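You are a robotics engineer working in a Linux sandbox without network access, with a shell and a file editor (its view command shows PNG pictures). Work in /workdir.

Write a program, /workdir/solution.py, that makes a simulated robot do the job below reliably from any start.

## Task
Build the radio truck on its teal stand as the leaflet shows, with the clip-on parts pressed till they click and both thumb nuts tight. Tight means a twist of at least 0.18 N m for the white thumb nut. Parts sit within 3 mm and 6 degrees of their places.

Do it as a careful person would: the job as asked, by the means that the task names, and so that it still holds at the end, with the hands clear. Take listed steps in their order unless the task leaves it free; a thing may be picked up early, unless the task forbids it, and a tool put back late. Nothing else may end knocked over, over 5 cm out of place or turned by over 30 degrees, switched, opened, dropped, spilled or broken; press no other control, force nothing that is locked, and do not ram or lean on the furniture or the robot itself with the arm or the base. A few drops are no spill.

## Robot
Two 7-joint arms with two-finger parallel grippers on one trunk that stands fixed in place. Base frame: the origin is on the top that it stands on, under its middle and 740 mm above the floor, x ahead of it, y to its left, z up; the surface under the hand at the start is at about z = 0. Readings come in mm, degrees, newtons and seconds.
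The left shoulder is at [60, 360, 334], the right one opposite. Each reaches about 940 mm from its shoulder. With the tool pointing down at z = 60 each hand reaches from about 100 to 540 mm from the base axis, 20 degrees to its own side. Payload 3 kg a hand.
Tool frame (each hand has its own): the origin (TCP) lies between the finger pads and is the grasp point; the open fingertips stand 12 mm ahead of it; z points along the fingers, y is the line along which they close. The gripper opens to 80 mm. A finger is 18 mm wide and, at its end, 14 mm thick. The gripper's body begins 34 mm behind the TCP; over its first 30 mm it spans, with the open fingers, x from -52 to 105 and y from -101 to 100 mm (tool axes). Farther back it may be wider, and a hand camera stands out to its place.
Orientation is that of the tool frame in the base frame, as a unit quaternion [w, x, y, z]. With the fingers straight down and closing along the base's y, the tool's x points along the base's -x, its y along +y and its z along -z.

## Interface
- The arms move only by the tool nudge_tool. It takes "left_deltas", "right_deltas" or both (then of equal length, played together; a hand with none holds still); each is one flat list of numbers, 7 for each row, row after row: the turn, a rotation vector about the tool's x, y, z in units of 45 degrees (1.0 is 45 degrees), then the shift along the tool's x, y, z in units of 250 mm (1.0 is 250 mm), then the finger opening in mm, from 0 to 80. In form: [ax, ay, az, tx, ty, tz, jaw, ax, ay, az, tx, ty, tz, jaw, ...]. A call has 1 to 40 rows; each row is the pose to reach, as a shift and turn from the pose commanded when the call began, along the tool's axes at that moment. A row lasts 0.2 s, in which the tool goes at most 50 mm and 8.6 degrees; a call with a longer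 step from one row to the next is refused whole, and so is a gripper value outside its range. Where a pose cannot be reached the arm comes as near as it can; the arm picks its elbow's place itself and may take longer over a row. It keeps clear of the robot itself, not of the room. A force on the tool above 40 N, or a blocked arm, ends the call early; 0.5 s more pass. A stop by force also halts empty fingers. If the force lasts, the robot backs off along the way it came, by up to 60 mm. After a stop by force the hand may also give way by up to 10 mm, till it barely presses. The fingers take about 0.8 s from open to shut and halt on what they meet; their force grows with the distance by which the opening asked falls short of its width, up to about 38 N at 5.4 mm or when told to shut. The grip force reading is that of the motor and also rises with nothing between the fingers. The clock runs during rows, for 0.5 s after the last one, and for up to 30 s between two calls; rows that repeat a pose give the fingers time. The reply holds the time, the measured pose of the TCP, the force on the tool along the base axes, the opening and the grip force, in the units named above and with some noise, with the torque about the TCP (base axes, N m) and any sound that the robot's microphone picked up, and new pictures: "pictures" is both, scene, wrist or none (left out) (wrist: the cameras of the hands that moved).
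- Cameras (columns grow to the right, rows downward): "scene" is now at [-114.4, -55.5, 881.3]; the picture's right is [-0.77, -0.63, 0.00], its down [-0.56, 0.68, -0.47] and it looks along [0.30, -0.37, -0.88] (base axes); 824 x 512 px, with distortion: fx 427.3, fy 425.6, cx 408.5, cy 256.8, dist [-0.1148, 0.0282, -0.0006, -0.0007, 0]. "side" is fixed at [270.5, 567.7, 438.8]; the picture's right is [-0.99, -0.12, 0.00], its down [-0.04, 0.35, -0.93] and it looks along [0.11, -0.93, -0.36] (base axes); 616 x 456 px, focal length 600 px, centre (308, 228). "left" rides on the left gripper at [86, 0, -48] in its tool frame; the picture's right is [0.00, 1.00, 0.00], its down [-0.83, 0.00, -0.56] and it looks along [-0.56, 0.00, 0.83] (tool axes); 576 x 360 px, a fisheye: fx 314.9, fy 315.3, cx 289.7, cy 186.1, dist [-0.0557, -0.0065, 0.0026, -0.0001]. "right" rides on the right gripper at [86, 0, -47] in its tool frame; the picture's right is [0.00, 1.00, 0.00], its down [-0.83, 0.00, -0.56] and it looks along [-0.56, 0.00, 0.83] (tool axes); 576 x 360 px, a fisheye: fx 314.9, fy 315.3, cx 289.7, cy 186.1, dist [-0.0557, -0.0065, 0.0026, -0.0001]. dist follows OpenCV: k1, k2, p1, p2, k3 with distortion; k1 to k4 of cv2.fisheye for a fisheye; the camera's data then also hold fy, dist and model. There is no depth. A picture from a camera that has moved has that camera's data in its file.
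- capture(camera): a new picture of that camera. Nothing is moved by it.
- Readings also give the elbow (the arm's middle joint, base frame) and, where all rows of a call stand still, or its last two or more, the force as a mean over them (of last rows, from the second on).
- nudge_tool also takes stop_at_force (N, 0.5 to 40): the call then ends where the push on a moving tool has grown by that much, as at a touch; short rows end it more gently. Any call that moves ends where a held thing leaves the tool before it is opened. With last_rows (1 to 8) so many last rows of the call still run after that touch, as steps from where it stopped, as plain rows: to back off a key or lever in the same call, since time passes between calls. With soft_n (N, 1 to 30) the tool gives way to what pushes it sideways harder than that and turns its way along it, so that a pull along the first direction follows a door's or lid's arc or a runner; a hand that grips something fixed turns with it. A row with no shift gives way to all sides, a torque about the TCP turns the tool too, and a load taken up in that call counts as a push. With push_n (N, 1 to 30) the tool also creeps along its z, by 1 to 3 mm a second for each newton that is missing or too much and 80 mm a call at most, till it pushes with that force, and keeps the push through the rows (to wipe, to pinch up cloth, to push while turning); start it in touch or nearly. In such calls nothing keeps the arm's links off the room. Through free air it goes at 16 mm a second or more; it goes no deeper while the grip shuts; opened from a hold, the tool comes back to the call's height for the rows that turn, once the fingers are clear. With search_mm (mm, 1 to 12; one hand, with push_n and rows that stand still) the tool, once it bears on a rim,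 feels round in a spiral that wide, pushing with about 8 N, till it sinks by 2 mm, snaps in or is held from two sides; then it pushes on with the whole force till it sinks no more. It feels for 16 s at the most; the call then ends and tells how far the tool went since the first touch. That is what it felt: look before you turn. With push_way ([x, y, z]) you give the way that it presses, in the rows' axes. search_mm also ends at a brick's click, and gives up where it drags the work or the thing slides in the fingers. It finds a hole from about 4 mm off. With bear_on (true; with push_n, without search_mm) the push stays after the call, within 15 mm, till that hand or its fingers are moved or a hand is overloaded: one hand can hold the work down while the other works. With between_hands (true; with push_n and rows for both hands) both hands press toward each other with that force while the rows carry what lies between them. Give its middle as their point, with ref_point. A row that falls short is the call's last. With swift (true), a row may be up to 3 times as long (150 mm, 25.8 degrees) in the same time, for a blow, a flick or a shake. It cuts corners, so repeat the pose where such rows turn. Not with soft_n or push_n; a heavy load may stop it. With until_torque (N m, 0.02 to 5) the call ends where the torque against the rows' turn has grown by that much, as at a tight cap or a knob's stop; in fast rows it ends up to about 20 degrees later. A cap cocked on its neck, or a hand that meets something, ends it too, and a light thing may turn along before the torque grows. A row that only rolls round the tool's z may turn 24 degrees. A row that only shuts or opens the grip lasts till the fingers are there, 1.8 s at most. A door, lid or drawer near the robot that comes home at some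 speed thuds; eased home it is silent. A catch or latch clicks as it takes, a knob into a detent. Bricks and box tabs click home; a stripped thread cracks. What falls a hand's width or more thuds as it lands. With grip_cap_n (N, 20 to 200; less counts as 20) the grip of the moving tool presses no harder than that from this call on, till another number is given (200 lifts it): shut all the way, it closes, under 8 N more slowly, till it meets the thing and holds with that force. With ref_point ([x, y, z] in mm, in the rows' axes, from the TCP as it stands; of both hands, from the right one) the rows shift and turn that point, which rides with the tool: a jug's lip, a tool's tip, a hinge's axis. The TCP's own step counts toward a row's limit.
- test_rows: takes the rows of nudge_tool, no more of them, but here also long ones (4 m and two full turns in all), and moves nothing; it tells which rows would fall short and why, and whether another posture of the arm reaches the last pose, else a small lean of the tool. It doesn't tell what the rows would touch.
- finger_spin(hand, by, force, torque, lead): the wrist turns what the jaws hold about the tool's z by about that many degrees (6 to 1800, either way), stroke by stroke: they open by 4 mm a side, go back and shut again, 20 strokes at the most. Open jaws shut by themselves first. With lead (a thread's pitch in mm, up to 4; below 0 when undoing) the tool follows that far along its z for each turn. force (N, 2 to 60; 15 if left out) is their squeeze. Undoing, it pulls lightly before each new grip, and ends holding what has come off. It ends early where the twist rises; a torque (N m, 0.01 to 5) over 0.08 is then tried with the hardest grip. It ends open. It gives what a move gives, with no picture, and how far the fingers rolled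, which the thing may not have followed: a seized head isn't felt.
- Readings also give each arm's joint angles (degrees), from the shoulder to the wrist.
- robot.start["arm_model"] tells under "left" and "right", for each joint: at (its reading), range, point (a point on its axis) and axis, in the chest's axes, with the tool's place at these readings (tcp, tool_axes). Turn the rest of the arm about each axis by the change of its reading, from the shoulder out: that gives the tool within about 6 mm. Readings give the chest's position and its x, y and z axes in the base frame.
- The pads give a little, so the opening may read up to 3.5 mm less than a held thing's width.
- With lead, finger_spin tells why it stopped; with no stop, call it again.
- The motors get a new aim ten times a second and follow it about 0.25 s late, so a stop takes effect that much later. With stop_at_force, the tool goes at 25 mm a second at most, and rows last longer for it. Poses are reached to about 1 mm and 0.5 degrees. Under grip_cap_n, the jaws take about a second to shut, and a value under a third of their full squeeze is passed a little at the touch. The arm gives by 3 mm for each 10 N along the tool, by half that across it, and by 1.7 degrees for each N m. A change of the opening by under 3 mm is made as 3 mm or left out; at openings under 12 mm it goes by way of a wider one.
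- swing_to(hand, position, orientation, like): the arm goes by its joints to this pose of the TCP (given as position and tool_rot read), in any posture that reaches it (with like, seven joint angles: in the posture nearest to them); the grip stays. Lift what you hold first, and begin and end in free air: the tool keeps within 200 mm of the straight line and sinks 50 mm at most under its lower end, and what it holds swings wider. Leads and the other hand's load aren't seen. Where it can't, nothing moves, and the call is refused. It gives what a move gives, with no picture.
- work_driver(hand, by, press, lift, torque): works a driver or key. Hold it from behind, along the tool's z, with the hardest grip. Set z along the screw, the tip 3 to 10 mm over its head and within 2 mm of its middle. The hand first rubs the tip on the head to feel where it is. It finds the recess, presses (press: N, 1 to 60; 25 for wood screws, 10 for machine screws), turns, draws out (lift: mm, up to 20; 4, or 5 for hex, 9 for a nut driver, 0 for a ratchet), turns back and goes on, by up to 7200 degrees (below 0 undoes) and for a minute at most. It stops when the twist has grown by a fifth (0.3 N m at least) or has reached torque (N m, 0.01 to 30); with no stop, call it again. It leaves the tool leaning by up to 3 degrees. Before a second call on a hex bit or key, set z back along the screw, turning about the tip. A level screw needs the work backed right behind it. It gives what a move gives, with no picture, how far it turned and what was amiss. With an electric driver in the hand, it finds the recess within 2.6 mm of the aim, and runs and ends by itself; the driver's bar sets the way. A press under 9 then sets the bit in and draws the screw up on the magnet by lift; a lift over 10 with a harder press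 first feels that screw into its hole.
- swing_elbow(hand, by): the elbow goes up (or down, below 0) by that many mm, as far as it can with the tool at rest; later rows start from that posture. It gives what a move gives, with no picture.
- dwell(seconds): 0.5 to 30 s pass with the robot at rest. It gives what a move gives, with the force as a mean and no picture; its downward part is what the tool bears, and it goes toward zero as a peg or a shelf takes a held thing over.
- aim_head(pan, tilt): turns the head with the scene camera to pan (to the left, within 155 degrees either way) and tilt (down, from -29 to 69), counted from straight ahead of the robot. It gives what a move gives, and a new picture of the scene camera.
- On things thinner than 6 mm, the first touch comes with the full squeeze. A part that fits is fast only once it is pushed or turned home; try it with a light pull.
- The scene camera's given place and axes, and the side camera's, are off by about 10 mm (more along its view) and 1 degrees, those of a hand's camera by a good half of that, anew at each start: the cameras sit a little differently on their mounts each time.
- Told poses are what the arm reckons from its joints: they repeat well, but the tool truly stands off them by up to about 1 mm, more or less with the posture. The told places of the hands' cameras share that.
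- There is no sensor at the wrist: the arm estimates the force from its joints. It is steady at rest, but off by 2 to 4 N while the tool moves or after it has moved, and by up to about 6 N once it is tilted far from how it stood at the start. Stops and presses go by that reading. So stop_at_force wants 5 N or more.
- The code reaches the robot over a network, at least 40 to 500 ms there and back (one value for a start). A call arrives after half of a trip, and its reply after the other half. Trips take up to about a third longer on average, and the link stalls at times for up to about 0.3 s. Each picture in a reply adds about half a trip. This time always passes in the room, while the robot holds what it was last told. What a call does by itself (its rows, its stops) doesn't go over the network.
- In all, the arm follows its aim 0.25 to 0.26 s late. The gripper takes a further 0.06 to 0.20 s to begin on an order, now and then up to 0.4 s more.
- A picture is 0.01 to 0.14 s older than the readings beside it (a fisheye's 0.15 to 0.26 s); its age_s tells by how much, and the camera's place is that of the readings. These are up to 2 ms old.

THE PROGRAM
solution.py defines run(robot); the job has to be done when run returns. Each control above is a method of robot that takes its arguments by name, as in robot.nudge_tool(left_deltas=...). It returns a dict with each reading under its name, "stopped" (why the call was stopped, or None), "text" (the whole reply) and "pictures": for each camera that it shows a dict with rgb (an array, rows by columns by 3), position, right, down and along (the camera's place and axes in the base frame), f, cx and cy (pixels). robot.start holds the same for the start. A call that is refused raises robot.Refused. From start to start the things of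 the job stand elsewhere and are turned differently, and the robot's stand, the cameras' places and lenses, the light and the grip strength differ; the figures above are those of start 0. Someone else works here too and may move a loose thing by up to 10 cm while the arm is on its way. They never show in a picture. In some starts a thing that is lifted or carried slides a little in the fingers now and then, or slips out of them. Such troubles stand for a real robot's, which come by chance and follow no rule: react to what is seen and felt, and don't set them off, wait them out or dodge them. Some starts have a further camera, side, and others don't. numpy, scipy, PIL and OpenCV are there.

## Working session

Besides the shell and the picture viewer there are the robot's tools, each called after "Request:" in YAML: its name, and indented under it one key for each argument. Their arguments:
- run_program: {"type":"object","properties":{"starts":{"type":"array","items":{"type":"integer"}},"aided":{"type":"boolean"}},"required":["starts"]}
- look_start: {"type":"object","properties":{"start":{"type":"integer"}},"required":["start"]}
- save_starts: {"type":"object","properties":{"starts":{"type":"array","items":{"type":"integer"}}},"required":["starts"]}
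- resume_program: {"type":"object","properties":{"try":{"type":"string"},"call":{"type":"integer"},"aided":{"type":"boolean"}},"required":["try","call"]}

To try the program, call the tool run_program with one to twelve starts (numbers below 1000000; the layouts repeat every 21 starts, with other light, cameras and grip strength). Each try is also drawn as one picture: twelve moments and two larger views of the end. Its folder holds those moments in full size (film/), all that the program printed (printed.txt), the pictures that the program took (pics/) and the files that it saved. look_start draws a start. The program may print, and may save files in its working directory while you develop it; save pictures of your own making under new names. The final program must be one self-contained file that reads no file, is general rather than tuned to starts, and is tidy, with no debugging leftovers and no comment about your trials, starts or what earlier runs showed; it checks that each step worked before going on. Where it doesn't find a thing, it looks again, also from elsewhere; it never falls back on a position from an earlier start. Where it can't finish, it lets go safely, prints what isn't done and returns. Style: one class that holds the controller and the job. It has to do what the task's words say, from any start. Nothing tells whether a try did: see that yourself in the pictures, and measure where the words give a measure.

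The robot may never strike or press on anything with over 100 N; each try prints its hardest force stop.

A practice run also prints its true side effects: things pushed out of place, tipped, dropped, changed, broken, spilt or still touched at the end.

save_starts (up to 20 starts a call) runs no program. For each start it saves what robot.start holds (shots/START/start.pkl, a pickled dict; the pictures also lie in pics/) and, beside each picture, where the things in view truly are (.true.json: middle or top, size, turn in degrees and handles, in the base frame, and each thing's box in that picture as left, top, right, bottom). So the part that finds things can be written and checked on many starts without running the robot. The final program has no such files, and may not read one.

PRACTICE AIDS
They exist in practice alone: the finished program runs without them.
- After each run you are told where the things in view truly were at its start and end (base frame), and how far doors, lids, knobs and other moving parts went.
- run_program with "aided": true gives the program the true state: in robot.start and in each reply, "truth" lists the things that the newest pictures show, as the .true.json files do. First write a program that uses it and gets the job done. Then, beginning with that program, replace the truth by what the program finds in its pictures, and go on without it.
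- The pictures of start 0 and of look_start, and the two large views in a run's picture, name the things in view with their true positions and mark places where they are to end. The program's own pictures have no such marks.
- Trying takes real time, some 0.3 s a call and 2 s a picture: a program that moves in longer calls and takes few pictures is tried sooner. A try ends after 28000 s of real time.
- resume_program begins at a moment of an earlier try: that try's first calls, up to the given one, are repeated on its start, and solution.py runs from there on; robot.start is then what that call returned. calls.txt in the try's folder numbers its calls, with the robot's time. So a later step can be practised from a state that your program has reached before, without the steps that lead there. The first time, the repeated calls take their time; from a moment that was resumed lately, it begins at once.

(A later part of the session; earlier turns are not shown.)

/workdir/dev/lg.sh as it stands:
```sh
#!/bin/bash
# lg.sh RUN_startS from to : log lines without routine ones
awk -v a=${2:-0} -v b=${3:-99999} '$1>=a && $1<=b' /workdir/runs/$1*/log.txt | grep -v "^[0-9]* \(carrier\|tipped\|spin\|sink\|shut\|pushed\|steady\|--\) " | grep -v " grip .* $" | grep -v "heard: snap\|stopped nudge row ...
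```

Request:
run_program:
  starts: [73,77,57,58,59,60]
  aided: true

```text
start 73: the program ran to its end; ended at 1395 s after 599 calls; force stops 0; side effects: none; picture: runs/070_start73/film.png
truly, at the start (base frame, mm): truck chassis middle [247.0, -359.0, 33.0], turned -81.0 degrees; truck battery middle [477.0, 31.0, 9.0], turned 41.0 degrees; plain axle middle [358.0, 174.0, 27.0], turned 178.0 degrees; geared axle middle [119.0, 196.0, 27.0], turned 22.0 degrees; truck body middle [346.0, -268.0, 18.0], turned -91.0 degrees; spare wheel middle [500.0, 310.0, 9.0], turned -143.0 degrees; truck motor middle [283.0, 253.0, 10.0], turned 130.0 degrees; radio receiver middle [125.0, -32.0, 8.0], turned -87.0 degrees; truck bumper middle [499.0, -318.0, 7.0], turned 161.0 degrees; bull bar middle [431.0, -208.0, 13.0], turned 91.0 degrees; white thumb nut middle [446.0, -35.0, 7.0], turned 172.0 degrees; white thumb nut middle [16.0, -257.0, 7.0], turned 1.0 degrees; truck seat middle [325.0, -107.0, 17.0], turned -168.0 degrees; roll bar middle [250.0, -25.0, 6.0], turned -108.0 degrees; truck aerial middle [408.0, 260.0, 46.0], turned -88.0 degrees; exhaust stack middle [259.0, 156.0, 7.0], turned -38.0 degrees
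truly, at the end (base frame, mm): truck chassis middle [325.0, 0.0, 67.0], turned -91.0 degrees; truck battery middle [325.0, 9.0, 51.0], turned 89.0 degrees; plain axle middle [323.0, -72.0, 53.0], turned -91.0 degrees; geared axle middle [327.0, 72.0, 53.0], turned -91.0 degrees; truck body middle [324.0, 1.0, 74.0], turned -91.0 degrees; spare wheel middle [325.0, 89.0, 79.0], turned 126.0 degrees; truck motor middle [329.0, 57.0, 52.0], turned -91.0 degrees; radio receiver middle [325.0, -37.0, 50.0], turned 89.0 degrees; truck bumper middle [326.0, 114.0, 49.0], turned -91.0 degrees; bull bar middle [324.0, -115.0, 62.0], turned -90.0 degrees; white thumb nut middle [446.0, -35.0, 7.0], turned 172.0 degrees; white thumb nut middle [16.0, -257.0, 7.0], turned 1.0 degrees; truck seat middle [431.0, -280.0, 17.0], turned -91.0 degrees; roll bar middle [295.0, 245.0, 6.0], turned -90.0 degrees; truck aerial middle [408.0, 260.0, 46.0], turned -88.0 degrees; exhaust stack middle [175.0, 7.0, 7.0], turned 90.0 degrees
Not fitted: nut, nut, roll bar, seat, exhaust, aerial, cab, beacon, beacon
calls 599 1319 s cpu 545 MB 561

start 77: the program ran to its end; ended at 2041 s after 918 calls; force stops 0; side effects: none; picture: runs/070_start77/film.png
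truly, at the start (base frame, mm): truck chassis middle [207.0, -367.0, 33.0], turned -89.0 degrees; truck battery middle [230.0, 4.0, 9.0], turned -120.0 degrees; plain axle middle [152.0, 147.0, 27.0], turned -75.0 degrees; geared axle middle [227.0, 248.0, 27.0], turned -103.0 degrees; truck body middle [351.0, -433.0, 18.0], turned 92.0 degrees; spare wheel middle [454.0, -148.0, 9.0], turned -150.0 degrees; truck motor middle [165.0, -3.0, 10.0], turned -135.0 degrees; radio receiver middle [473.0, 67.0, 8.0], turned 91.0 degrees; truck bumper middle [385.0, 130.0, 7.0], turned -21.0 degrees; bull bar middle [119.0, -156.0, 13.0], turned -68.0 degrees; white thumb nut middle [137.0, 64.0, 7.0], turned -40.0 degrees; white thumb nut middle [468.0, -24.0, 7.0], turned -145.0 degrees; truck seat middle [445.0, -262.0, 17.0], turned 69.0 degrees; roll bar middle [464.0, 195.0, 6.0], turned -109.0 degrees; truck aerial middle [496.0, 127.0, 46.0], turned -104.0 degrees; exhaust stack middle [310.0, 60.0, 7.0], turned 175.0 degrees
truly, at the end (base frame, mm): truck chassis middle [325.0, -50.0, 67.0], turned -90.0 degrees; truck battery middle [326.0, -40.0, 51.0], turned -91.0 degrees; plain axle middle [325.0, -122.0, 53.0], turned -91.0 degrees; geared axle middle [326.0, 22.0, 53.0], turned -91.0 degrees; truck body middle [325.0, -49.0, 74.0], turned -90.0 degrees; spare wheel middle [326.0, 39.0, 79.0], turned -121.0 degrees; truck motor middle [329.0, 8.0, 52.0], turned -90.0 degrees; radio receiver middle [325.0, -87.0, 50.0], turned -91.0 degrees; truck bumper middle [326.0, 65.0, 49.0], turned -90.0 degrees; bull bar middle [324.0, -164.0, 62.0], turned -90.0 degrees; white thumb nut middle [326.0, 40.0, 95.0], turned -159.0 degrees; white thumb nut middle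 [325.0, -140.0, 95.0], turned -40.0 degrees; truck seat middle [325.0, -39.0, 91.0], turned -91.0 degrees; roll bar middle [325.0, -2.0, 100.0], turned 89.0 degrees; truck aerial middle [341.0, -103.0, 134.0], turned 47.0 degrees; exhaust stack middle [309.0, -103.0, 109.0], turned -50.0 degrees
The truck is built.
calls 917 1368 s cpu 184 MB 565

start 57: the program ran to its end; ended at 2721 s after 1089 calls; force stops 0; side effects: none; picture: runs/070_start57/film.png
truly, at the start (base frame, mm): truck chassis middle [235.0, -394.0, 33.0], turned -91.0 degrees; truck battery middle [442.0, -383.0, 9.0], turned 1.0 degrees; plain axle middle [243.0, 163.0, 27.0], turned 0.0 degrees; geared axle middle [453.0, 249.0, 27.0], turned -36.0 degrees; truck body middle [335.0, -339.0, 18.0], turned -90.0 degrees; spare wheel middle [318.0, 102.0, 9.0], turned 2.0 degrees; truck motor middle [92.0, 189.0, 10.0], turned -112.0 degrees; radio receiver middle [242.0, -89.0, 8.0], turned 121.0 degrees; truck bumper middle [424.0, -43.0, 7.0], turned 64.0 degrees; bull bar middle [312.0, -177.0, 13.0], turned 92.0 degrees; white thumb nut middle [58.0, -142.0, 7.0], turned -18.0 degrees; white thumb nut middle [253.0, 23.0, 7.0], turned -78.0 degrees; truck seat middle [506.0, -240.0, 17.0], turned -176.0 degrees; roll bar middle [163.0, 154.0, 6.0], turned 170.0 degrees; truck aerial middle [417.0, 46.0, 46.0], turned -54.0 degrees; exhaust stack middle [426.0, -114.0, 7.0], turned -44.0 degrees
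truly, at the end (base frame, mm): truck chassis middle [325.0, -49.0, 67.0], turned -89.0 degrees; truck battery middle [325.0, -40.0, 51.0], turned -89.0 degrees; plain axle middle [326.0, -121.0, 53.0], turned -89.0 degrees; geared axle middle [324.0, 22.0, 53.0], turned -89.0 degrees; truck body middle [325.0, -49.0, 74.0], turned -89.0 degrees; spare wheel middle [324.0, 40.0, 79.0], turned 23.0 degrees; truck motor middle [327.0, 8.0, 52.0], turned -89.0 degrees; radio receiver middle [326.0, -86.0, 50.0], turned 90.0 degrees; truck bumper middle [323.0, 65.0, 49.0], turned -89.0 degrees; bull bar middle [327.0, -164.0, 62.0], turned -89.0 degrees; white thumb nut middle [326.0, -139.0, 95.0], turned -63.0 degrees; white thumb nut middle [324.0, 40.0, 95.0], turned -89.0 degrees; truck seat middle [325.0, -39.0, 91.0], turned -90.0 degrees; roll bar middle [325.0, -2.0, 100.0], turned 91.0 degrees; truck aerial middle [342.0, -103.0, 134.0], turned -50.0 degrees; exhaust stack middle [310.0, -103.0, 109.0], turned -61.0 degrees
The truck is built.
calls 1089 1628 s cpu 217 MB 582

start 58: the program ran to its end; ended at 5935 s after 2662 calls; force stops 1, the hardest at 40 N; side effects: none; picture: runs/070_start58/film.png
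truly, at the start (base frame, mm): truck chassis middle [238.0, -389.0, 33.0], turned 88.0 degrees; truck battery middle [118.0, -103.0, 9.0], turned -162.0 degrees; plain axle middle [305.0, -81.0, 27.0], turned 23.0 degrees; geared axle middle [118.0, 87.0, 27.0], turned 61.0 degrees; truck body middle [382.0, -440.0, 18.0], turned -108.0 degrees; spare wheel middle [228.0, 32.0, 9.0], turned 92.0 degrees; truck motor middle [405.0, -109.0, 10.0], turned -127.0 degrees; radio receiver middle [153.0, -275.0, 8.0], turned 81.0 degrees; truck bumper middle [94.0, -213.0, 7.0], turned -130.0 degrees; bull bar middle [156.0, -521.0, 13.0], turned 27.0 degrees; white thumb nut middle [293.0, 63.0, 7.0], turned -112.0 degrees; white thumb nut middle [469.0, -173.0, 7.0], turned 52.0 degrees; truck seat middle [464.0, -285.0, 17.0], turned 129.0 degrees; roll bar middle [440.0, 52.0, 6.0], turned -141.0 degrees; truck aerial middle [368.0, 78.0, 46.0], turned -85.0 degrees; exhaust stack middle [379.0, -281.0, 7.0], turned -121.0 degrees
truly, at the end (base frame, mm): truck chassis middle [325.0, -200.0, 67.0], turned -90.0 degrees; truck battery middle [325.0, -190.0, 51.0], turned 90.0 degrees; plain axle middle [324.0, -272.0, 53.0], turned -90.0 degrees; geared axle middle [326.0, -128.0, 53.0], turned -90.0 degrees; truck body middle [325.0, -198.0, 74.0], turned -90.0 degrees; spare wheel middle [325.0, -111.0, 79.0], turned 166.0 degrees; truck motor middle [328.0, -143.0, 52.0], turned -91.0 degrees; radio receiver middle [325.0, -237.0, 50.0], turned 89.0 degrees; truck bumper middle [325.0, -85.0, 49.0], turned -90.0 degrees; bull bar middle [325.0, -314.0, 62.0], turned -90.0 degrees; white thumb nut middle [325.0, -290.0, 95.0], turned -159.0 degrees; white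 thumb nut middle [325.0, -110.0, 95.0], turned 38.0 degrees; truck seat middle [325.0, -188.0, 91.0], turned -90.0 degrees; roll bar middle [325.0, -151.0, 100.0], turned 90.0 degrees; truck aerial middle [341.0, -253.0, 134.0], turned 81.0 degrees; exhaust stack middle [309.0, -252.0, 109.0], turned -56.0 degrees
The body slipped out of the fingers.
The truck is built.
calls 2661 3872 s cpu 1354 MB 571

start 59: the program ran to its end; ended at 5093 s after 2296 calls; force stops 0; side effects: none; picture: runs/070_start59/film.png
truly, at the start (base frame, mm): truck chassis middle [201.0, -204.0, 33.0], turned -106.0 degrees; truck battery middle [448.0, -68.0, 9.0], turned -159.0 degrees; plain axle middle [207.0, 171.0, 27.0], turned -135.0 degrees; geared axle middle [387.0, 282.0, 27.0], turned -91.0 degrees; truck body middle [324.0, -278.0, 18.0], turned -88.0 degrees; spare wheel middle [322.0, 183.0, 9.0], turned -76.0 degrees; truck motor middle [478.0, 67.0, 10.0], turned 27.0 degrees; radio receiver middle [417.0, -324.0, 8.0], turned -146.0 degrees; truck bumper middle [477.0, 132.0, 7.0], turned 144.0 degrees; bull bar middle [205.0, -26.0, 13.0], turned 77.0 degrees; white thumb nut middle [107.0, 133.0, 7.0], turned -34.0 degrees; white thumb nut middle [408.0, 83.0, 7.0], turned -102.0 degrees; truck seat middle [409.0, -163.0, 17.0], turned 172.0 degrees; roll bar middle [428.0, 8.0, 6.0], turned -19.0 degrees; truck aerial middle [448.0, 187.0, 46.0], turned -70.0 degrees; exhaust stack middle [104.0, -10.0, 7.0], turned 6.0 degrees
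truly, at the end (base frame, mm): truck chassis middle [380.0, -30.0, 56.0], turned -108.0 degrees; truck battery middle [377.0, -19.0, 41.0], turned -108.0 degrees; plain axle middle [351.0, -97.0, 45.0], turned 75.0 degrees; geared axle middle [396.0, 40.0, 44.0], turned -108.0 degrees; truck body middle [383.0, -30.0, 63.0], turned -108.0 degrees; spare wheel middle [412.0, 53.0, 67.0], turned -123.0 degrees; truck motor middle [394.0, 25.0, 41.0], turned -108.0 degrees; radio receiver middle [362.0, -64.0, 41.0], turned -108.0 degrees; truck bumper middle [408.0, 81.0, 39.0], turned -107.0 degrees; bull bar middle [342.0, -139.0, 53.0], turned -109.0 degrees; white thumb nut middle [418.0, 52.0, 82.0], turned -54.0 degrees; white thumb nut middle [362.0, -119.0, 83.0], turned 31.0 degrees; truck seat middle [392.0, -22.0, 78.0], turned -109.0 degrees; roll bar middle [407.0, 12.0, 87.0], turned 73.0 degrees; truck aerial middle [426.0, 208.0, 46.0], turned -72.0 degrees; exhaust stack middle [366.0, -81.0, 102.0], turned -112.0 degrees
Not fitted: chassis, battery, geared axle, plain axle, body, spare wheel, nut, nut, aerial, cab, beacon, beacon
calls 2296 2757 s cpu 546 MB 635

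start 60: the program ran to its end; ended at 2859 s after 1097 calls; force stops 0; side effects: none; picture: runs/070_start60/film.png
truly, at the start (base frame, mm): truck chassis middle [140.0, -143.0, 33.0], turned 59.0 degrees; truck battery middle [390.0, 33.0, 9.0], turned -126.0 degrees; plain axle middle [311.0, 294.0, 27.0], turned -175.0 degrees; geared axle middle [165.0, 223.0, 27.0], turned 112.0 degrees; truck body middle [325.0, -344.0, 18.0], turned 79.0 degrees; spare wheel middle [376.0, 111.0, 9.0], turned -9.0 degrees; truck motor middle [412.0, 178.0, 10.0], turned 22.0 degrees; radio receiver middle [449.0, 62.0, 8.0], turned 133.0 degrees; truck bumper middle [474.0, -26.0, 7.0], turned 7.0 degrees; bull bar middle [453.0, -223.0, 20.0], turned -72.0 degrees; white thumb nut middle [302.0, 121.0, 7.0], turned 35.0 degrees; white thumb nut middle [270.0, -89.0, 7.0], turned -57.0 degrees; truck seat middle [416.0, -145.0, 17.0], turned -133.0 degrees; roll bar middle [457.0, 277.0, 6.0], turned -152.0 degrees; truck aerial middle [469.0, 164.0, 46.0], turned -76.0 degrees; exhaust stack middle [290.0, -144.0, 7.0], turned 18.0 degrees
truly, at the end (base frame, mm): truck chassis middle [325.0, 0.0, 67.0], turned -90.0 degrees; truck battery middle [325.0, 10.0, 51.0], turned 90.0 degrees; plain axle middle [325.0, -72.0, 53.0], turned -90.0 degrees; geared axle middle [326.0, 71.0, 53.0], turned -90.0 degrees; truck body middle [325.0, 1.0, 74.0], turned -90.0 degrees; spare wheel middle [326.0, 90.0, 79.0], turned -74.0 degrees; truck motor middle [328.0, 57.0, 52.0], turned -90.0 degrees; radio receiver middle [325.0, -37.0, 50.0], turned 90.0 degrees; truck bumper middle [325.0, 114.0, 49.0], turned -90.0 degrees; bull bar middle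 [325.0, -115.0, 62.0], turned -91.0 degrees; white thumb nut middle [325.0, 90.0, 95.0], turned 101.0 degrees; white thumb nut middle [325.0, -90.0, 95.0], turned -74.0 degrees; truck seat middle [325.0, 11.0, 91.0], turned -90.0 degrees; roll bar middle [326.0, 48.0, 100.0], turned 90.0 degrees; truck aerial middle [341.0, -53.0, 134.0], turned -92.0 degrees; exhaust stack middle [309.0, -53.0, 109.0], turned -91.0 degrees
The truck is built.
calls 1097 1677 s cpu 217 MB 574
```

```bash
cd /workdir; W=170 dev/lg.sh 070_start73 440 700 | tail -50
```

```text
459 found bumper 1.02 [264.6 -263.9 6.8] [-0.0 -0.0 1.0]
459 seek bumper 12 []
459 == bumper left 1.06 [-13 0 16 -25 0 178] 8.00 4.00 [15 15]
461 place bumper 0.49 [0.2 0.0 0.1 0.0 0.1 -0.4] 6
463 place bumper 0.47 [-0.1 -0.0 0.2 0.0 0.1 0.1] 7
482 pecks [1.98] at [0.2 0.5 0.2]
489 clear 0 0 [-3.8 inf -3.5 inf -3.5 inf -3.1 inf -3.1 inf]
491 == bull bar right 2.55 [16 0 11 0 56 0] 8.00 4.00 [33 56]
517 pecks [0.87] at [-0.4 -0.2 -0.2]
525 clear 0 0 [-1.5 inf -1.1 inf -1.1 inf -0.8 inf -0.8 inf]
527 == body left 0.13 [10 0 17 0 0 0] 8.00 4.00 [0 0]
561 clear 0 0 [-4.0 inf -3.7 inf -3.7 inf -3.3 inf -3.3 inf]
564 == spare wheel left 0.36 [0 0 17 0 0 0] 8.00 4.00 [0 0]
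593 clear 2 0 [-2.7 inf -3.4 inf -0.5 inf -3.0 inf 0.9 inf]
597 no plan nut [15.9 -258.0 0.2] [0.0 -0.0 1.0]
599 no plan nut [15.9 -258.0 0.2] [0.0 -0.0 1.0]
599 no plan nut [15.9 -258.0 0.2] [0.0 -0.0 1.0]
599 no plan nut [15.9 -258.0 0.2] [0.0 -0.0 1.0]
599 no plan nut [15.9 -258.0 0.2] [0.0 -0.0 1.0]
599 no plan nut [15.9 -258.0 0.2] [0.0 -0.0 1.0]
599 no plan nut [15.9 -258.0 0.2] [0.0 -0.0 1.0]
599 no plan nut [15.9 -258.0 0.2] [0.0 -0.0 1.0]
599 no plan nut [15.9 -258.0 0.2] [0.0 -0.0 1.0]
599 no plan nut [15.9 -258.0 0.2] [0.0 -0.0 1.0]
599 no plan nut [15.9 -258.0 0.2] [0.0 -0.0 1.0]
599 no plan nut [15.9 -258.0 0.2] [0.0 -0.0 1.0]
```

```bash
cd /workdir; grep -n "^[0-9]* --" runs/070_start59/log.txt | cut -d: -f2 | awk '{printf "%s %s %s| ", $1,$3,$4} END {print ""}' | cut -c1-2500; grep -n "^[0-9]* --" runs/070_start58/log.txt | cut -d: -f2 | awk '{printf "%s %s %s| ", $1,$3,$4} END {print ""}' | cut -c1-2500
```

```text
193 chassis 1| 229 motor 1| 262 battery 1| 285 receiver 1| 311 geared axle| 339 plain axle| 367 bumper 1| 401 bull bar| 439 body 1| 476 spare wheel| 512 nut 1| 550 nut 1| 591 roll bar| 623 seat 1| 648 exhaust 1| 688 aerial 1| 789 aerial 2| 818 aerial 3| 1787 chassis 4| 1955 chassis 7| 2118 chassis 10| 
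337 chassis 1| 412 chassis 2| 451 motor 1| 485 battery 1| 507 receiver 1| 566 geared axle| 594 plain axle| 625 bumper 1| 663 bull bar| 718 bull bar| 807 bull bar| 913 bull bar| 986 bull bar| 1052 body 1| 1118 body 2| 1157 spare wheel| 1192 nut 1| 1232 nut 1| 1272 roll bar| 1299 seat 1| 1507 seat 2| 1735 seat 3| 1980 seat 4| 2194 seat 5| 2403 seat 6| 2481 exhaust 1| 2528 aerial 1| 2554 cab 1| 2611 beacon 1| 2635 beacon 1| 
```

```bash
cd /workdir; cat src/60_plan.py
```

```text
    # ------------------------------------------------------------ planning a move

    def approach(self, arm, frames, costs, load=None, neighbour=PARK, slant=np.zeros(2)):
        """The best way down to one of the tool frames: its index, cost, lowest posture and hovering posture; or None."""
        low, high = self.gauge(arm, None, True, neighbour), self.gauge(arm, load, False, neighbour)
        distances = norm((frames[:, :3, 3] - 207 * frames[:, :3, 2])[:, :2] - arm.chain.points[0, :2], axis=1)
        for failed, frame in self.failures:
            alike = (norm(frames[:, :3, 3] - frame[:3, 3], axis=1) < 25) & ((frames * frame)[:, :3, :3].sum((1, 2)) > 2.8)
            costs = costs + 2 * alike * (failed is arm)
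        chosen = np.flatnonzero(np.isfinite(costs) & (distances < 850))
        chosen = chosen[np.argsort(costs[chosen] + strain(distances[chosen]))[:24]]
        if len(chosen) == 0:
            return None
        joints, extra = self.postures(arm, frames[chosen], low)
        extra += costs[chosen, None]
        for goal, style in np.argwhere(np.isfinite(extra))[np.argsort(extra[np.isfinite(extra)])[:8]]:
            way = [shift(*rise * slant, rise) @ frames[chosen[goal]] for rise in range(15, 250, 15)]
            line, miss = follow(arm.chain, joints[goal, style], way)
            fine, (room, robot) = np.cumprod((miss < 0.5) & (np.minimum(*low(line)) > 6)), high(line)
            hovers = np.flatnonzero(fine * (room > 12) * (robot > min(5, robot[0] - 2)) * (np.arange(len(line)) > 2))
            if len(hovers):
                hover = line[hovers[(np.minimum(robot, 25) - np.arange(len(line)))[hovers].argmax()]]
                return Record(index=chosen[goal], goal=frames[chosen[goal]], cost=extra[goal, style], slant=slant,
                              posture=joints[goal, style], hover=hover)
        return None

    def plan(self, part, starts, targets, things, lean=STEEPEST, arms=None):
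        """The cheapest way for an arm to take the part from one of the starts to one of the targets, or None.

        starts and targets are each frames and their costs; at the target the tool leans by at most lean."""
        holds, best = self.holds[part.kind], None
        bounds = holds.costs + least_costs(holds, *starts, STEEPEST) + least_costs(holds, *targets, lean)
        if np.isinf(bounds.min()):
            return None
        middles = [(frames @ np.r_[part.shape.middle, 1])[:, :2] for frames in (starts[0], targets[0])]
        spans = [np.vstack([each - part.shape.radius, each + part.shape.radius]) for each in middles]
        there = make_relief(things, self.fixtures, spans[1])
        slants, corners = np.array([(0, 0), (0, 0.8), (0, -0.8), (0.8, 0)]), apply(starts[0][0], part.shape.corners)[:, :2]
        rooms = [depths(self.fixtures, np.c_[corners + 50 * slant, np.full(len(corners), 90)]).min() for slant in slants]
        for slant in slants[(rooms >= rooms[0]) & ((rooms[0] < 60) | ~slants.any(1))]:
            around = make_relief(things, self.fixtures, spans[0], slant)
            for bearing in dict.fromkeys(holds.bearings[np.argsort(bounds)[:np.isfinite(bounds).sum()]]):
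                group = np.flatnonzero((holds.bearings == bearing) & np.isfinite(bounds))
                if best and bounds[group].min() > best.cost - 0.4:
                    break
                taking, gaps = room_costs(around, starts[0][:, None] @ holds.frames[group], holds.widths[group], TAKING)
                taking += np.reshape(starts[1], (-1, 1))
                possible = np.isfinite(taking.min(0))
                group, taking, gaps = group[possible], taking[:, possible], gaps[:, possible]
                leaving, slacks = room_costs(there, targets[0][:, None] @ holds.frames[group], holds.widths[group], LEAVING, lean)
                leaving += np.reshape(targets[1], (-1, 1))
                costs = holds.costs[group] + taking.min(0) + leaving.min(0)
                chosen = next((i for i in np.argsort(costs) if np.isfinite(costs[i]) and hold_fits(holds, group[i])), None)
                for arm in arms or self.arms if chosen is not None and not (best and costs[chosen] > best.cost - 0.2) else ():
                    index, hold = group[chosen], holds.frames[group[chosen]]
                    pick = self.approach(arm, starts[0] @ hold, taking[:, chosen], (part.shape, inv(hold)), slant=slant)
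                    place = pick and self.approach(arm, targets[0] @ hold, leaving[:, chosen], (part.shape, inv(hold)))
                    if place and not (best and holds.costs[index] + pick.cost + place.cost > best.cost):
                        best = Record(arm=arm, cost=holds.costs[index] + pick.cost + place.cost, pick=pick, place=place,
                                      start=starts[0][pick.index], target=targets[0][place.index], hold=hold,
                                      width=holds.widths[index], gap=gaps[pick.index, chosen], slack=slacks[place.index, chosen])
            if best:
                break
        return best

    def seat_frame(self, part):
        carrier = part.carrier
        return (carrier.frame if carrier.state == "fitted" else self.seat_frame(carrier)) @ part.seat

    def things_then(self, part):
        """What else will stand about when the part's turn comes."""
        waiting = [each for each in self.parts[:part.step] if each.state != "fitted"]
        return self.things(part, *waiting) + [(each.shape, self.seat_frame(each)) for each in waiting]

    def plan_fitting(self, part, starts=None):
        """The plan that takes the part straight to its seat when its turn comes, from where it lies or from one of the starts."""
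        symmetries, seat = part.shape.symmetries, self.seat_frame(part)
        arms = [self.arms[int(seat[1, 3] < self.stand.frame[1, 3])]] if part.kind in OUTBOARD else self.arms
        lean = 2 if part.kind == "nut" else 66 if part.kind in CLIPPED else 26
        return self.plan(part, starts or (part.frame @ symmetries, 0), (seat @ symmetries, 0), self.things_then(part), lean, arms)

    def spot_costs(self, part, spots, turns):
        """For each spot of the table and each of the part's frames about it, how hemmed in it would lie there, and its room."""
        things = self.things(part) + [(each.shape, self.seat_frame(each)) for each in self.parts if each.state != "fitted"]
        relief = make_relief(things, self.fixtures, spots)
        low, tall = (cv2.distanceTransform((relief.heights < height).astype(np.uint8), cv2.DIST_L2, 3) for height in (2, 44))
        points = thinned_points(part.shape.skin, 8) @ turns[:, :3, :3].transpose(0, 2, 1) + turns[:, None, :3, 3]
        cells = (spots[:, None, None] + points[..., :2] - relief.low).astype(int)
        room = low[cells[..., 0], cells[..., 1]].min(2)
        costs = np.maximum(0, 1 - tall[tuple((spots - relief.low).astype(int).T)] / 125) + norm(spots - part.frame[:2, 3], axis=1) / 1500
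        return costs[:, None] + 2 * np.maximum(0, 1 - room / (70 if points[..., 2].max() > 44 else 35)) ** 2, room

    def free_spots(self, part, pose, shunned=None):
        """Frames at which the part could rest in this pose on the best free spots of the table, and their costs."""
        (x, y), turns = self.stand.frame[:2, 3], spins("z", 12) @ pose
        spots = np.mgrid[130:x + 170:15, max(self.wall + 80, y - 480):self.border - 30:15].reshape(2, -1).T
        costs, room = self.spot_costs(part, spots, turns)
        costs[room < 10] = np.inf
        if shunned:
            high = apply(pose, part.shape.corners)[:, 2].max() > 44
            costs[cdist(spots, apply(shunned.frame, shunned.shape.corners)[:, :2]).min(1) < (130 if high else 65)] = np.inf
        left, right = (strain(norm(spots - arm.chain.points[0, :2], axis=1)) for arm in self.arms)
        free, chosen = costs.min(1), []
        for strains in [left + right, left, left + right, right] * 3:
            if np.isfinite(free.min()):
                chosen.append((free + 2 * strains).argmin())
                free[norm(spots - spots[chosen[-1]], axis=1) < 60] = np.inf
        pairs = [(spot, yaw) for spot in chosen for yaw in range(12) if costs[spot, yaw] < costs[spot].min() + 1]
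        return (np.reshape([shift(*spots[spot]) @ turns[yaw] for spot, yaw in pairs], (-1, 4, 4)),
                np.array([costs[pair] for pair in pairs]))

    def plan_setting(self, part, starts, frames, costs, things):
        """The plan that sets the part down at one of the frames; one that is being turned over may be let go leaning,
        and if it has to turn very far also a finger's width above the table."""
        turns = leans(part.shape, starts[0], frames[0])
        turns, rises = zip(*[(each, 0) for each in turns] + [(turns[-1], 14)] * int(starts[0][0, 2, :3] @ frames[0, 2, :3] < -0.5))
        targets = np.concatenate([frames @ each for each in turns])
        targets[:, 2, 3] = np.repeat(rises, len(frames)) - (targets[:, 2, :3] @ part.shape.corners.T).min(1)
        extra = [apart(each, np.eye(4))[1] / 15 + rise / 4 for each, rise in zip(turns, rises)]
        plan = self.plan(part, starts, (targets, np.add.outer(extra, costs).ravel()), things)
        if plan:
            plan.rest = frames[plan.place.index % len(frames)]
        return plan

    def plan_shift(self, part, shunned=None):
        """A plan that puts the part on a free spot, turned if need be, from where its way is easier; or None.

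        Its "after" is the cost of the move that would follow: to its seat, or else to a handier pose."""
        here, things = (part.frame @ part.shape.symmetries, 0), self.things(part)
        poses = [template.pose for template in part.shape.templates]
        now = max(range(len(poses)), key=lambda index: (here[0][:, 2, :3] @ poses[index][2, :3]).max())
        quarters = [index for index, pose in enumerate(poses)
                    if poses[now][2, 2] < -0.3 and abs(pose[2, 2]) < 0.3 and rests_firmly(part.shape, pose)]
        spots = {index: self.free_spots(part, poses[index], shunned) for index in {now, 0, *quarters}}

        def onward(starts, goal):
            if goal is None:
                return self.plan_fitting(part, starts)
            return self.plan_setting(part, starts, spots[goal][0][::2], spots[goal][1][::2] + 2, self.things_then(part))

        routes = [(now, None)] * (part.kind in UNSTEADY) + [(0, None), (now, None)]
        routes += [(index, goal) for index in [now] * (now != 0) + quarters for goal in (None, 0)] + [(now, index) for index in quarters]
        found = []
        for index, goal in dict.fromkeys(routes):
            frames, costs = spots[index]
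            for _ in range(4 if len(spots[goal or 0][0]) else 0):
                after = len(frames) and index == now and onward((frames, costs), goal)
                chosen = [after.pick.index] if after else np.arange(len(frames) * (index != now))
                plan = len(chosen) and self.plan_setting(part, here, frames[chosen], costs[chosen], things)
                if not (plan or after):
                    break
                after = after or onward((plan.rest[None], 0), goal)
                if plan and after:
                    plan.after = after.cost - costs[chosen[0]] * (index == now)
                    found.append((plan.cost + plan.after + 3 * (goal is not None), plan))
                    break
                rest = norm(frames[:, :2, 3] - (plan.rest if plan else frames[chosen[0]])[:2, 3], axis=1) > 40
                frames, costs = frames[rest], costs[rest]
            if found and found[-1][1].cost < 5:
                break
        if found:
            return min(found, key=lambda pair: pair[0])[1]
        plan = shunned and len(spots[now][0]) and self.plan_setting(part, here, *spots[now], things)
        if plan:
            plan.after = 20
        return plan or None

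    def blocker(self, part):
        """A loose part that leaves the hand too little room at this one, or None."""
        tree, gaps = cKDTree(apply(part.frame, part.shape.skin)[:, :2]), []
        others = [each for each in self.parts if each.state == "loose" and each is not part]
        for each in others:
            points = apply(each.frame, each.shape.skin)
            gaps.append((tree.query(points[:, :2])[0] / np.where(points[:, 2] > 42, 130, 45)).min())
        near, found = [others[index] for index in np.argsort(gaps) if gaps[index] < 1], None
        for each in near:
            each.state = "ignored"
            if self.plan_fitting(part) or self.plan_shift(part):
                found = each
                break
        for each in near:
            each.state = "loose"
        return found

    def fingerholds(self, part):
        """Ways to rest the shut fingertips, or else one open finger, on top of a part; those near its middle come first."""
        skin, centre = apply(part.frame, part.shape.skin), apply(part.frame, part.shape.centre)
        tops = skin[np.argsort(-skin[:, 2])]
        tops = tops[np.unique(((tops - centre)[:, :2] * 3 / part.shape.radius).round(), axis=0, return_index=True)[1]]
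        tops, relief = tops[np.argsort(norm((tops - centre)[:, :2], axis=1))], make_relief(self.things(), self.fixtures, tops[:, :2])
        for first, last, aside in ((0, 2, 0), (0, 2, 47), (0, 2, -47), (2, 16, 0), (2, 16, 47), (2, 16, -47)):
            frames = touch_frames(tops[min(first, len(tops) - 1):last], 0, 72, range(-60, 61, 3)) @ shift(y=aside)
            costs = room_costs(relief, shift(z=3) @ frames, 80 * bool(aside), TOUCHING)[0]
            order = np.argsort(costs * self.dice.uniform(0.3, 1, len(costs)))[:min(240, np.isfinite(costs).sum())]
            for batch, arm in [(order[index:index + 24], arm) for index in range(0, len(order), 24) for arm in self.by_reach(centre)]:
                plan = self.approach(arm, frames[batch], costs[batch])
                if plan and plan.cost < 6 and self.route(arm, plan.hover, self.gauge(arm, neighbour=PARK)):
                    plan.arm, plan.opening = arm, 80 * bool(aside)
                    yield plan

    def plan_drag(self, part):
        """How a hand, resting on a part, can draw it along the table to where it has more room; or None."""
        skin, centre = apply(part.frame, part.shape.skin), apply(part.frame, part.shape.centre) * [1, 1, 0]
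        steps = spins("z", 24)[:, None, :3, 0] * np.arange(0, 153, 8)[:, None]
        frames, swept = np.array([[shift(*step) for step in line] for line in steps]), steps[:, :, None] + thinned_points(skin, 5)
        tree = cKDTree(np.vstack([apply(frame, shape.skin) for shape, frame in self.things(part)]))
        gaps = np.minimum(tree.query(swept)[0], depths(self.fixtures, swept.reshape(-1, 3)).min(1).reshape(swept.shape[:3])).min(2)
        spots = (centre + steps)[..., :2].reshape(-1, 2)
        costs = self.spot_costs(part, spots, (shift(*-centre) @ part.frame)[None])[0].reshape(gaps.shape)
        relief, found = make_relief(self.things(part), self.fixtures, spots), []
        for plan in islice(self.fingerholds(part), 12):
            free = np.isfinite(room_costs(relief, frames @ plan.goal, plan.opening, TOUCHING)[0]) & (gaps > min(gaps[0, 0] - 1, 5))
            measure = self.gauge(plan.arm, None, True, PARK)
            for line, fine in zip(frames, free):
                joints, miss = follow(plan.arm.chain, plan.posture, line @ plan.goal)
                fine &= (miss < 0.5) & (np.minimum(*measure(joints)) > 6)
            free[:, 0] = True
            gains = (costs[0, 0] - costs) * np.cumprod(free, 1)
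            plan.step = frames.reshape(-1, 4, 4)[gains.argmax()]
            found += [(plan.cost / 4 - gains.max(), plan)] * bool(gains.max() > 0.08)
            if len(found) == 4:
                break
        return min(found, key=lambda pair: pair[0])[1] if found else None

    def truck_distance(self, part):
        """How far the part lies from the outline of the finished truck."""
        points = abs(apply(inv(self.stand.frame) @ part.frame, part.shape.skin)[:, :2]) - [128, 54]
        return norm(np.maximum(points, 0), axis=1).min()
```

```bash
cd /workdir; W=170 dev/lg.sh 070_start59 688 1000 | head -60
```

```text
688 == aerial right 0.20 [0 0 90 0 0 0] 8.00 4.00 [0 0]
719 pecks [3.6 3.6 3.5 3.7 3.5 3.5 3.8 3.6 3.6 3.4 3.7 -0.0] at [1.5 -2.0 -0.0]
725 SLID [0.0 -1.2 18.8]
747 pecks [1.0 0.5 0.6 0.1 0.4 0.7 0.1 0.6 0.3 0.1 0.8 0.2 0.6 -0.1 0.1 0.3 0.1 0.4 0.5 0.4 -0.1] at [0.2 -0.0 -0.1]
775 pecks [-0.1 0.5 0.2 0.2 0.3 -0.1 -0.6 0.0 0.5 -0.5 -0.2 -0.1 -0.2 -0.3 -0.1 -0.6 0.4 -0.2 0.1 -0.3 -0.3] at [-0.4 0.1 0.0]
781 put back
789 == aerial right 0.20 [0 0 90 0 0 0] 8.00 4.00 [0 0]
791 place aerial 0.16 [-1.3 0.8 -0.0 0.0 0.0 -0.0] 1
818 review beacon 0.38
818 found aerial 1.36 [427.2 208.6 45.5] [0.0 0.0 1.0]
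818 seek aerial 12 []
818 == aerial left 0.20 [0 0 90 0 0 0] 8.00 4.00 [0 0]
829 put back
843 inspect chassis 8.28 0.36 [-0.1 6.2 -0.1 -0.1 0.1 -3.2]
852 inspect chassis 1.56 0.20 [0.3 -0.0 0.1 -0.0 -0.7 0.0]
899 seek chassis 21 [chassis battery geared axle plain axle body spare wheel nut nut]
961 found chassis 0.63 [274.3 -521.5 32.2] [0.0 -0.0 1.0]
961 found nut 0.73 [473.8 510.4 7.0] [-0.0 -0.0 1.0]
961 found nut 0.63 [236.5 528.3 12.7] [1.0 -0.0 0.0]
961 seek chassis 25 [battery geared axle plain axle body spare wheel]
988 seek battery 12 [battery geared axle plain axle body spare wheel]
```

```bash
cd /workdir; awk '$1>=688 && $1<=790' runs/070_start59/log.txt | cut -c1-200; cat dev/t_tr.py; cd dev; ../py t_tr.py 070_start59 chassis 680 860 | cut -c1-150 | head -30; ../py t_tr.py 070_start59 aerial 680 860 | cut -c1-150 | head -30
```

```text
688 -- aerial 1 1055s
688 == aerial right 0.20 [0 0 90 0 0 0] 8.00 4.00 [0 0]
693 place aerial 0.86 [0.1 -0.2 -0.1 -0.0 -0.0 0.3] 6
695 place aerial 0.99 [0.1 -0.1 -0.1 -0.0 -0.0 -0.2] 7
697 shut 5.00 5.80 30.50 [-0.4 -0.3 -0.0 -0.1 -0.0 0.1]
702 carrier [0.1 0.6 0.1 0.1 0.0 0.1] 0.47 278
704 carrier [0.2 0.5 0.2 0.2 0.1 -0.1] 0.50 523
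706 carrier [0.7 0.6 0.6 0.1 0.0 0.2] 0.51 749
719 pecks [3.6 3.6 3.5 3.7 3.5 3.5 3.8 3.6 3.6 3.4 3.7 -0.0] at [1.5 -2.0 -0.0]
720 pushed [1.0 0.9 -4.9] 7.10
721 pushed [0.5 0.7 -10.1] 2.30
722 pushed [0.4 -0.2 -13.6] 0.10
725 SLID [0.0 -1.2 18.8]
725 carrier [0.3 0.5 0.2 0.2 0.1 0.0] 0.40 967
747 pecks [1.0 0.5 0.6 0.1 0.4 0.7 0.1 0.6 0.3 0.1 0.8 0.2 0.6 -0.1 0.1 0.3 0.1 0.4 0.5 0.4 -0.1] at [0.2 -0.0 -0.1]
748 pushed [0.0 0.9 -8.0] -0.20
749 pushed [-0.8 1.4 -11.0] -1.50
750 pushed [-0.7 1.3 -14.5] -1.40
753 carrier [0.4 0.6 0.3 0.2 0.1 -0.1] 0.33 1159
775 pecks [-0.1 0.5 0.2 0.2 0.3 -0.1 -0.6 0.0 0.5 -0.5 -0.2 -0.1 -0.2 -0.3 -0.1 -0.6 0.4 -0.2 0.1 -0.3 -0.3] at [-0.4 0.1 0.0]
776 pushed [-0.4 1.0 -8.7] 0.10
777 pushed [-0.5 1.1 -12.0] -0.90
778 pushed [-0.6 2.0 -14.2] -0.90
781 put back
789 -- aerial 2 1232s
789 == aerial right 0.20 [0 0 90 0 0 0] 8.00 4.00 [0 0]
from wrap import *
import sys
run,name=sys.argv[1:3]; last=None
for v in views_of(run):
    for t in v.truth:
        if name in t.get('name',''):
            s=str({k:x for k,x in t.items() if k not in('box','name','size')})
            if s!=last and v.n>=int(sys.argv[3]) and v.n<=int(sys.argv[4]): print(v.n,s[:200])
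            last=s
725 {'centre': [380.0, -30.0, 56.0], 'yaw': -108.0, 'tilt': 23, 'foot_top_z': [15.0, 98.0]}
698 {'centre': [448.0, 187.0, 46.0], 'yaw': -69.0, 'tilt': 0, 'foot_top_z': [0.0, 92.0]}
702 {'centre': [342.0, -54.0, 194.0], 'yaw': 80.0, 'tilt': 0, 'foot_top_z': [148.0, 240.0]}
704 {'centre': [342.0, -54.0, 163.0], 'yaw': 81.0, 'tilt': 0, 'foot_top_z': [117.0, 209.0]}
706 {'centre': [342.0, -54.0, 145.0], 'yaw': 81.0, 'tilt': 0, 'foot_top_z': [99.0, 191.0]}
725 {'centre': [346.0, -68.0, 149.0], 'yaw': 76.0, 'tilt': 19, 'foot_top_z': [102.0, 195.0]}
753 {'centre': [342.0, -54.0, 144.0], 'yaw': 77.0, 'tilt': 0, 'foot_top_z': [98.0, 190.0]}
781 {'centre': [342.0, -54.0, 145.0], 'yaw': 77.0, 'tilt': 0, 'foot_top_z': [99.0, 191.0]}
791 {'centre': [427.0, 208.0, 46.0], 'yaw': -72.0, 'tilt': 0, 'foot_top_z': [0.0, 92.0]}
829 {'centre': [341.0, -53.0, 195.0], 'yaw': 78.0, 'tilt': 0, 'foot_top_z': [149.0, 241.0]}
837 {'centre': [426.0, 208.0, 46.0], 'yaw': -72.0, 'tilt': 0, 'foot_top_z': [0.0, 92.0]}
```

```bash
cd /workdir/dev; cat multi.py; S=330 C=4 ../py multi.py 070_start59:702,704,706,725:aerial 2>&1 | cut -c1-200 | head; ../py t_tr.py 070_start59 body 470 730 | cut -c1-150 | head -30; awk '$1>=640 && $1<=690' ../runs/070_start59/log.txt | cut -c1-200
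```

```text
"multi.py RUN:n:kind[:r] ... -> m1.png (overlay tiles)"
import sys,subprocess,cv2,numpy as np
from wrap import *
from sv import sheet
SH={}; V={}; ims=[]; S=int(__import__('os').environ.get('S',330)); cols=int(__import__('os').environ.get('C',5))
for a in sys.argv[1:]:
    run,ns,kind,*rest=a.split(':'); r=int(rest[0]) if rest else 80; vs=V.get(run) or V.setdefault(run,views_of(run))
    for n in map(int,ns.split(',')):
        v=dress(min(vs,key=lambda v:abs(v.n-n))); im=np.clip(255*(v.rgb[...,::-1]/np.percentile(v.rgb,99))**0.75,0,255).astype(np.uint8)
        th=[(SH.get(k) or SH.setdefault(k,make_shape(SOLIDS[k])),T,st,k) for k,T,st in v.things]
        c=np.array([288,180.]); z=S/2/r
        m=sorted([(st!='held',norm(T[:3,3]-v.tool[:3,3]),i) for i,(s,T,st,k) in enumerate(th) if k==kind.replace('_',' ')])
        if m: s,T=th[m[0][2]][:2]; c=project(v,apply(T,s.middle))
        M=np.array([[z,0,0],[0,z,0.]]); M[:,2]=z*(r-c); im=cv2.warpAffine(im,M,(S,S),flags=cv2.INTER_CUBIC if z>1 else cv2.INTER_AREA)
        for s,T,st,k in th if len(rest)<2 else []:
            if norm(T[:3,3]-v.tool[:3,3])>330: continue
            pts=seen_edges(v,s,T,[(a,b) for a,b,_,_ in th if b is not T and norm(b[:3,3]-T[:3,3])<150],250)[0]
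            for p in project(v,pts)@M[:,:2].T+M[:,2]: cv2.circle(im,(int(round(p[0])),int(round(p[1]))),int(z>1.5),(0,255,0) if st=='held' else (255,0,255),-1)
        cv2.putText(im,run.split('start')[-1]+':'+str(v.n),(3,14),0,0.5,(0,255,255),1); ims.append(im)
sheet(ims,min(cols,len(ims)),'/workdir/m1.png')
471 {'centre': [326.0, 1.0, 99.0], 'yaw': -89.0, 'tilt': 0, 'foot_top_z': [80.0, 117.0]}
476 {'centre': [326.0, 1.0, 74.0], 'yaw': -89.0, 'tilt': 0, 'foot_top_z': [57.0, 92.0]}
507 {'centre': [326.0, 2.0, 74.0], 'yaw': -90.0, 'tilt': 0, 'foot_top_z': [57.0, 92.0]}
541 {'centre': [326.0, 1.0, 74.0], 'yaw': -91.0, 'tilt': 0, 'foot_top_z': [56.0, 93.0]}
550 {'centre': [326.0, 1.0, 74.0], 'yaw': -90.0, 'tilt': 0, 'foot_top_z': [57.0, 92.0]}
591 {'centre': [325.0, 2.0, 74.0], 'yaw': -90.0, 'tilt': 0, 'foot_top_z': [56.0, 92.0]}
628 {'centre': [326.0, 1.0, 74.0], 'yaw': -90.0, 'tilt': 0, 'foot_top_z': [56.0, 92.0]}
693 {'centre': [325.0, 1.0, 74.0], 'yaw': -90.0, 'tilt': 0, 'foot_top_z': [56.0, 92.0]}
725 {'centre': [383.0, -30.0, 63.0], 'yaw': -108.0, 'tilt': 23, 'foot_top_z': [36.0, 91.0]}
641 carrier [-1.6 0.6 -0.6 -0.0 0.0 -0.1] 0.45 404
643 pecks [1.38] at [0.2 -0.0 -0.1]
644    heard: snap
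644 pushed [0.0 0.1 -1.6] 20.30
646 clear 0 0 [-3.9 inf -3.6 inf inf inf -3.2 inf inf inf]
648 -- exhaust 1 1009s
648 shift exhaust left 3.99 2.41 [139.10 -187.84]
651 place exhaust 0.46 [0.0 0.1 0.1 0.4 0.0 -0.0] 6
653 place exhaust 0.79 [0.1 -0.1 -0.1 -0.3 -0.0 -0.0] 7
655 shut 12.50 14.00 31.10 [0.4 0.2 -0.1 -0.5 -0.0 0.1]
665 == exhaust left 2.41 [-10 0 20 0 -48 0] 8.00 4.00 [41 48]
667 place exhaust 0.53 [0.0 4.4 0.1 -0.6 0.0 0.0] 1
669 place exhaust 0.61 [0.1 -0.0 0.1 0.3 0.0 0.0] 2
671 shut 12.90 14.00 31.00 [0.2 -0.3 -0.1 0.0 -0.1 -0.3]
677 carrier [-0.9 0.1 -0.5 -0.0 -0.0 0.0] 0.36 168
679 carrier [-1.4 0.1 -0.6 -0.0 -0.2 -0.0] 0.39 324
681 carrier [-1.3 0.2 -0.5 0.0 -0.2 0.1] 0.42 476
683 pecks [1.56] at [0.2 -0.2 -0.1]
684    heard: snap
684 pushed [0.0 0.2 -1.1] 12.50
686 clear 0 0 [-2.2 inf -1.8 inf -1.8 inf -1.5 inf -1.4 inf]
688 -- aerial 1 1055s
688 == aerial right 0.20 [0 0 90 0 0 0] 8.00 4.00 [0 0]
```

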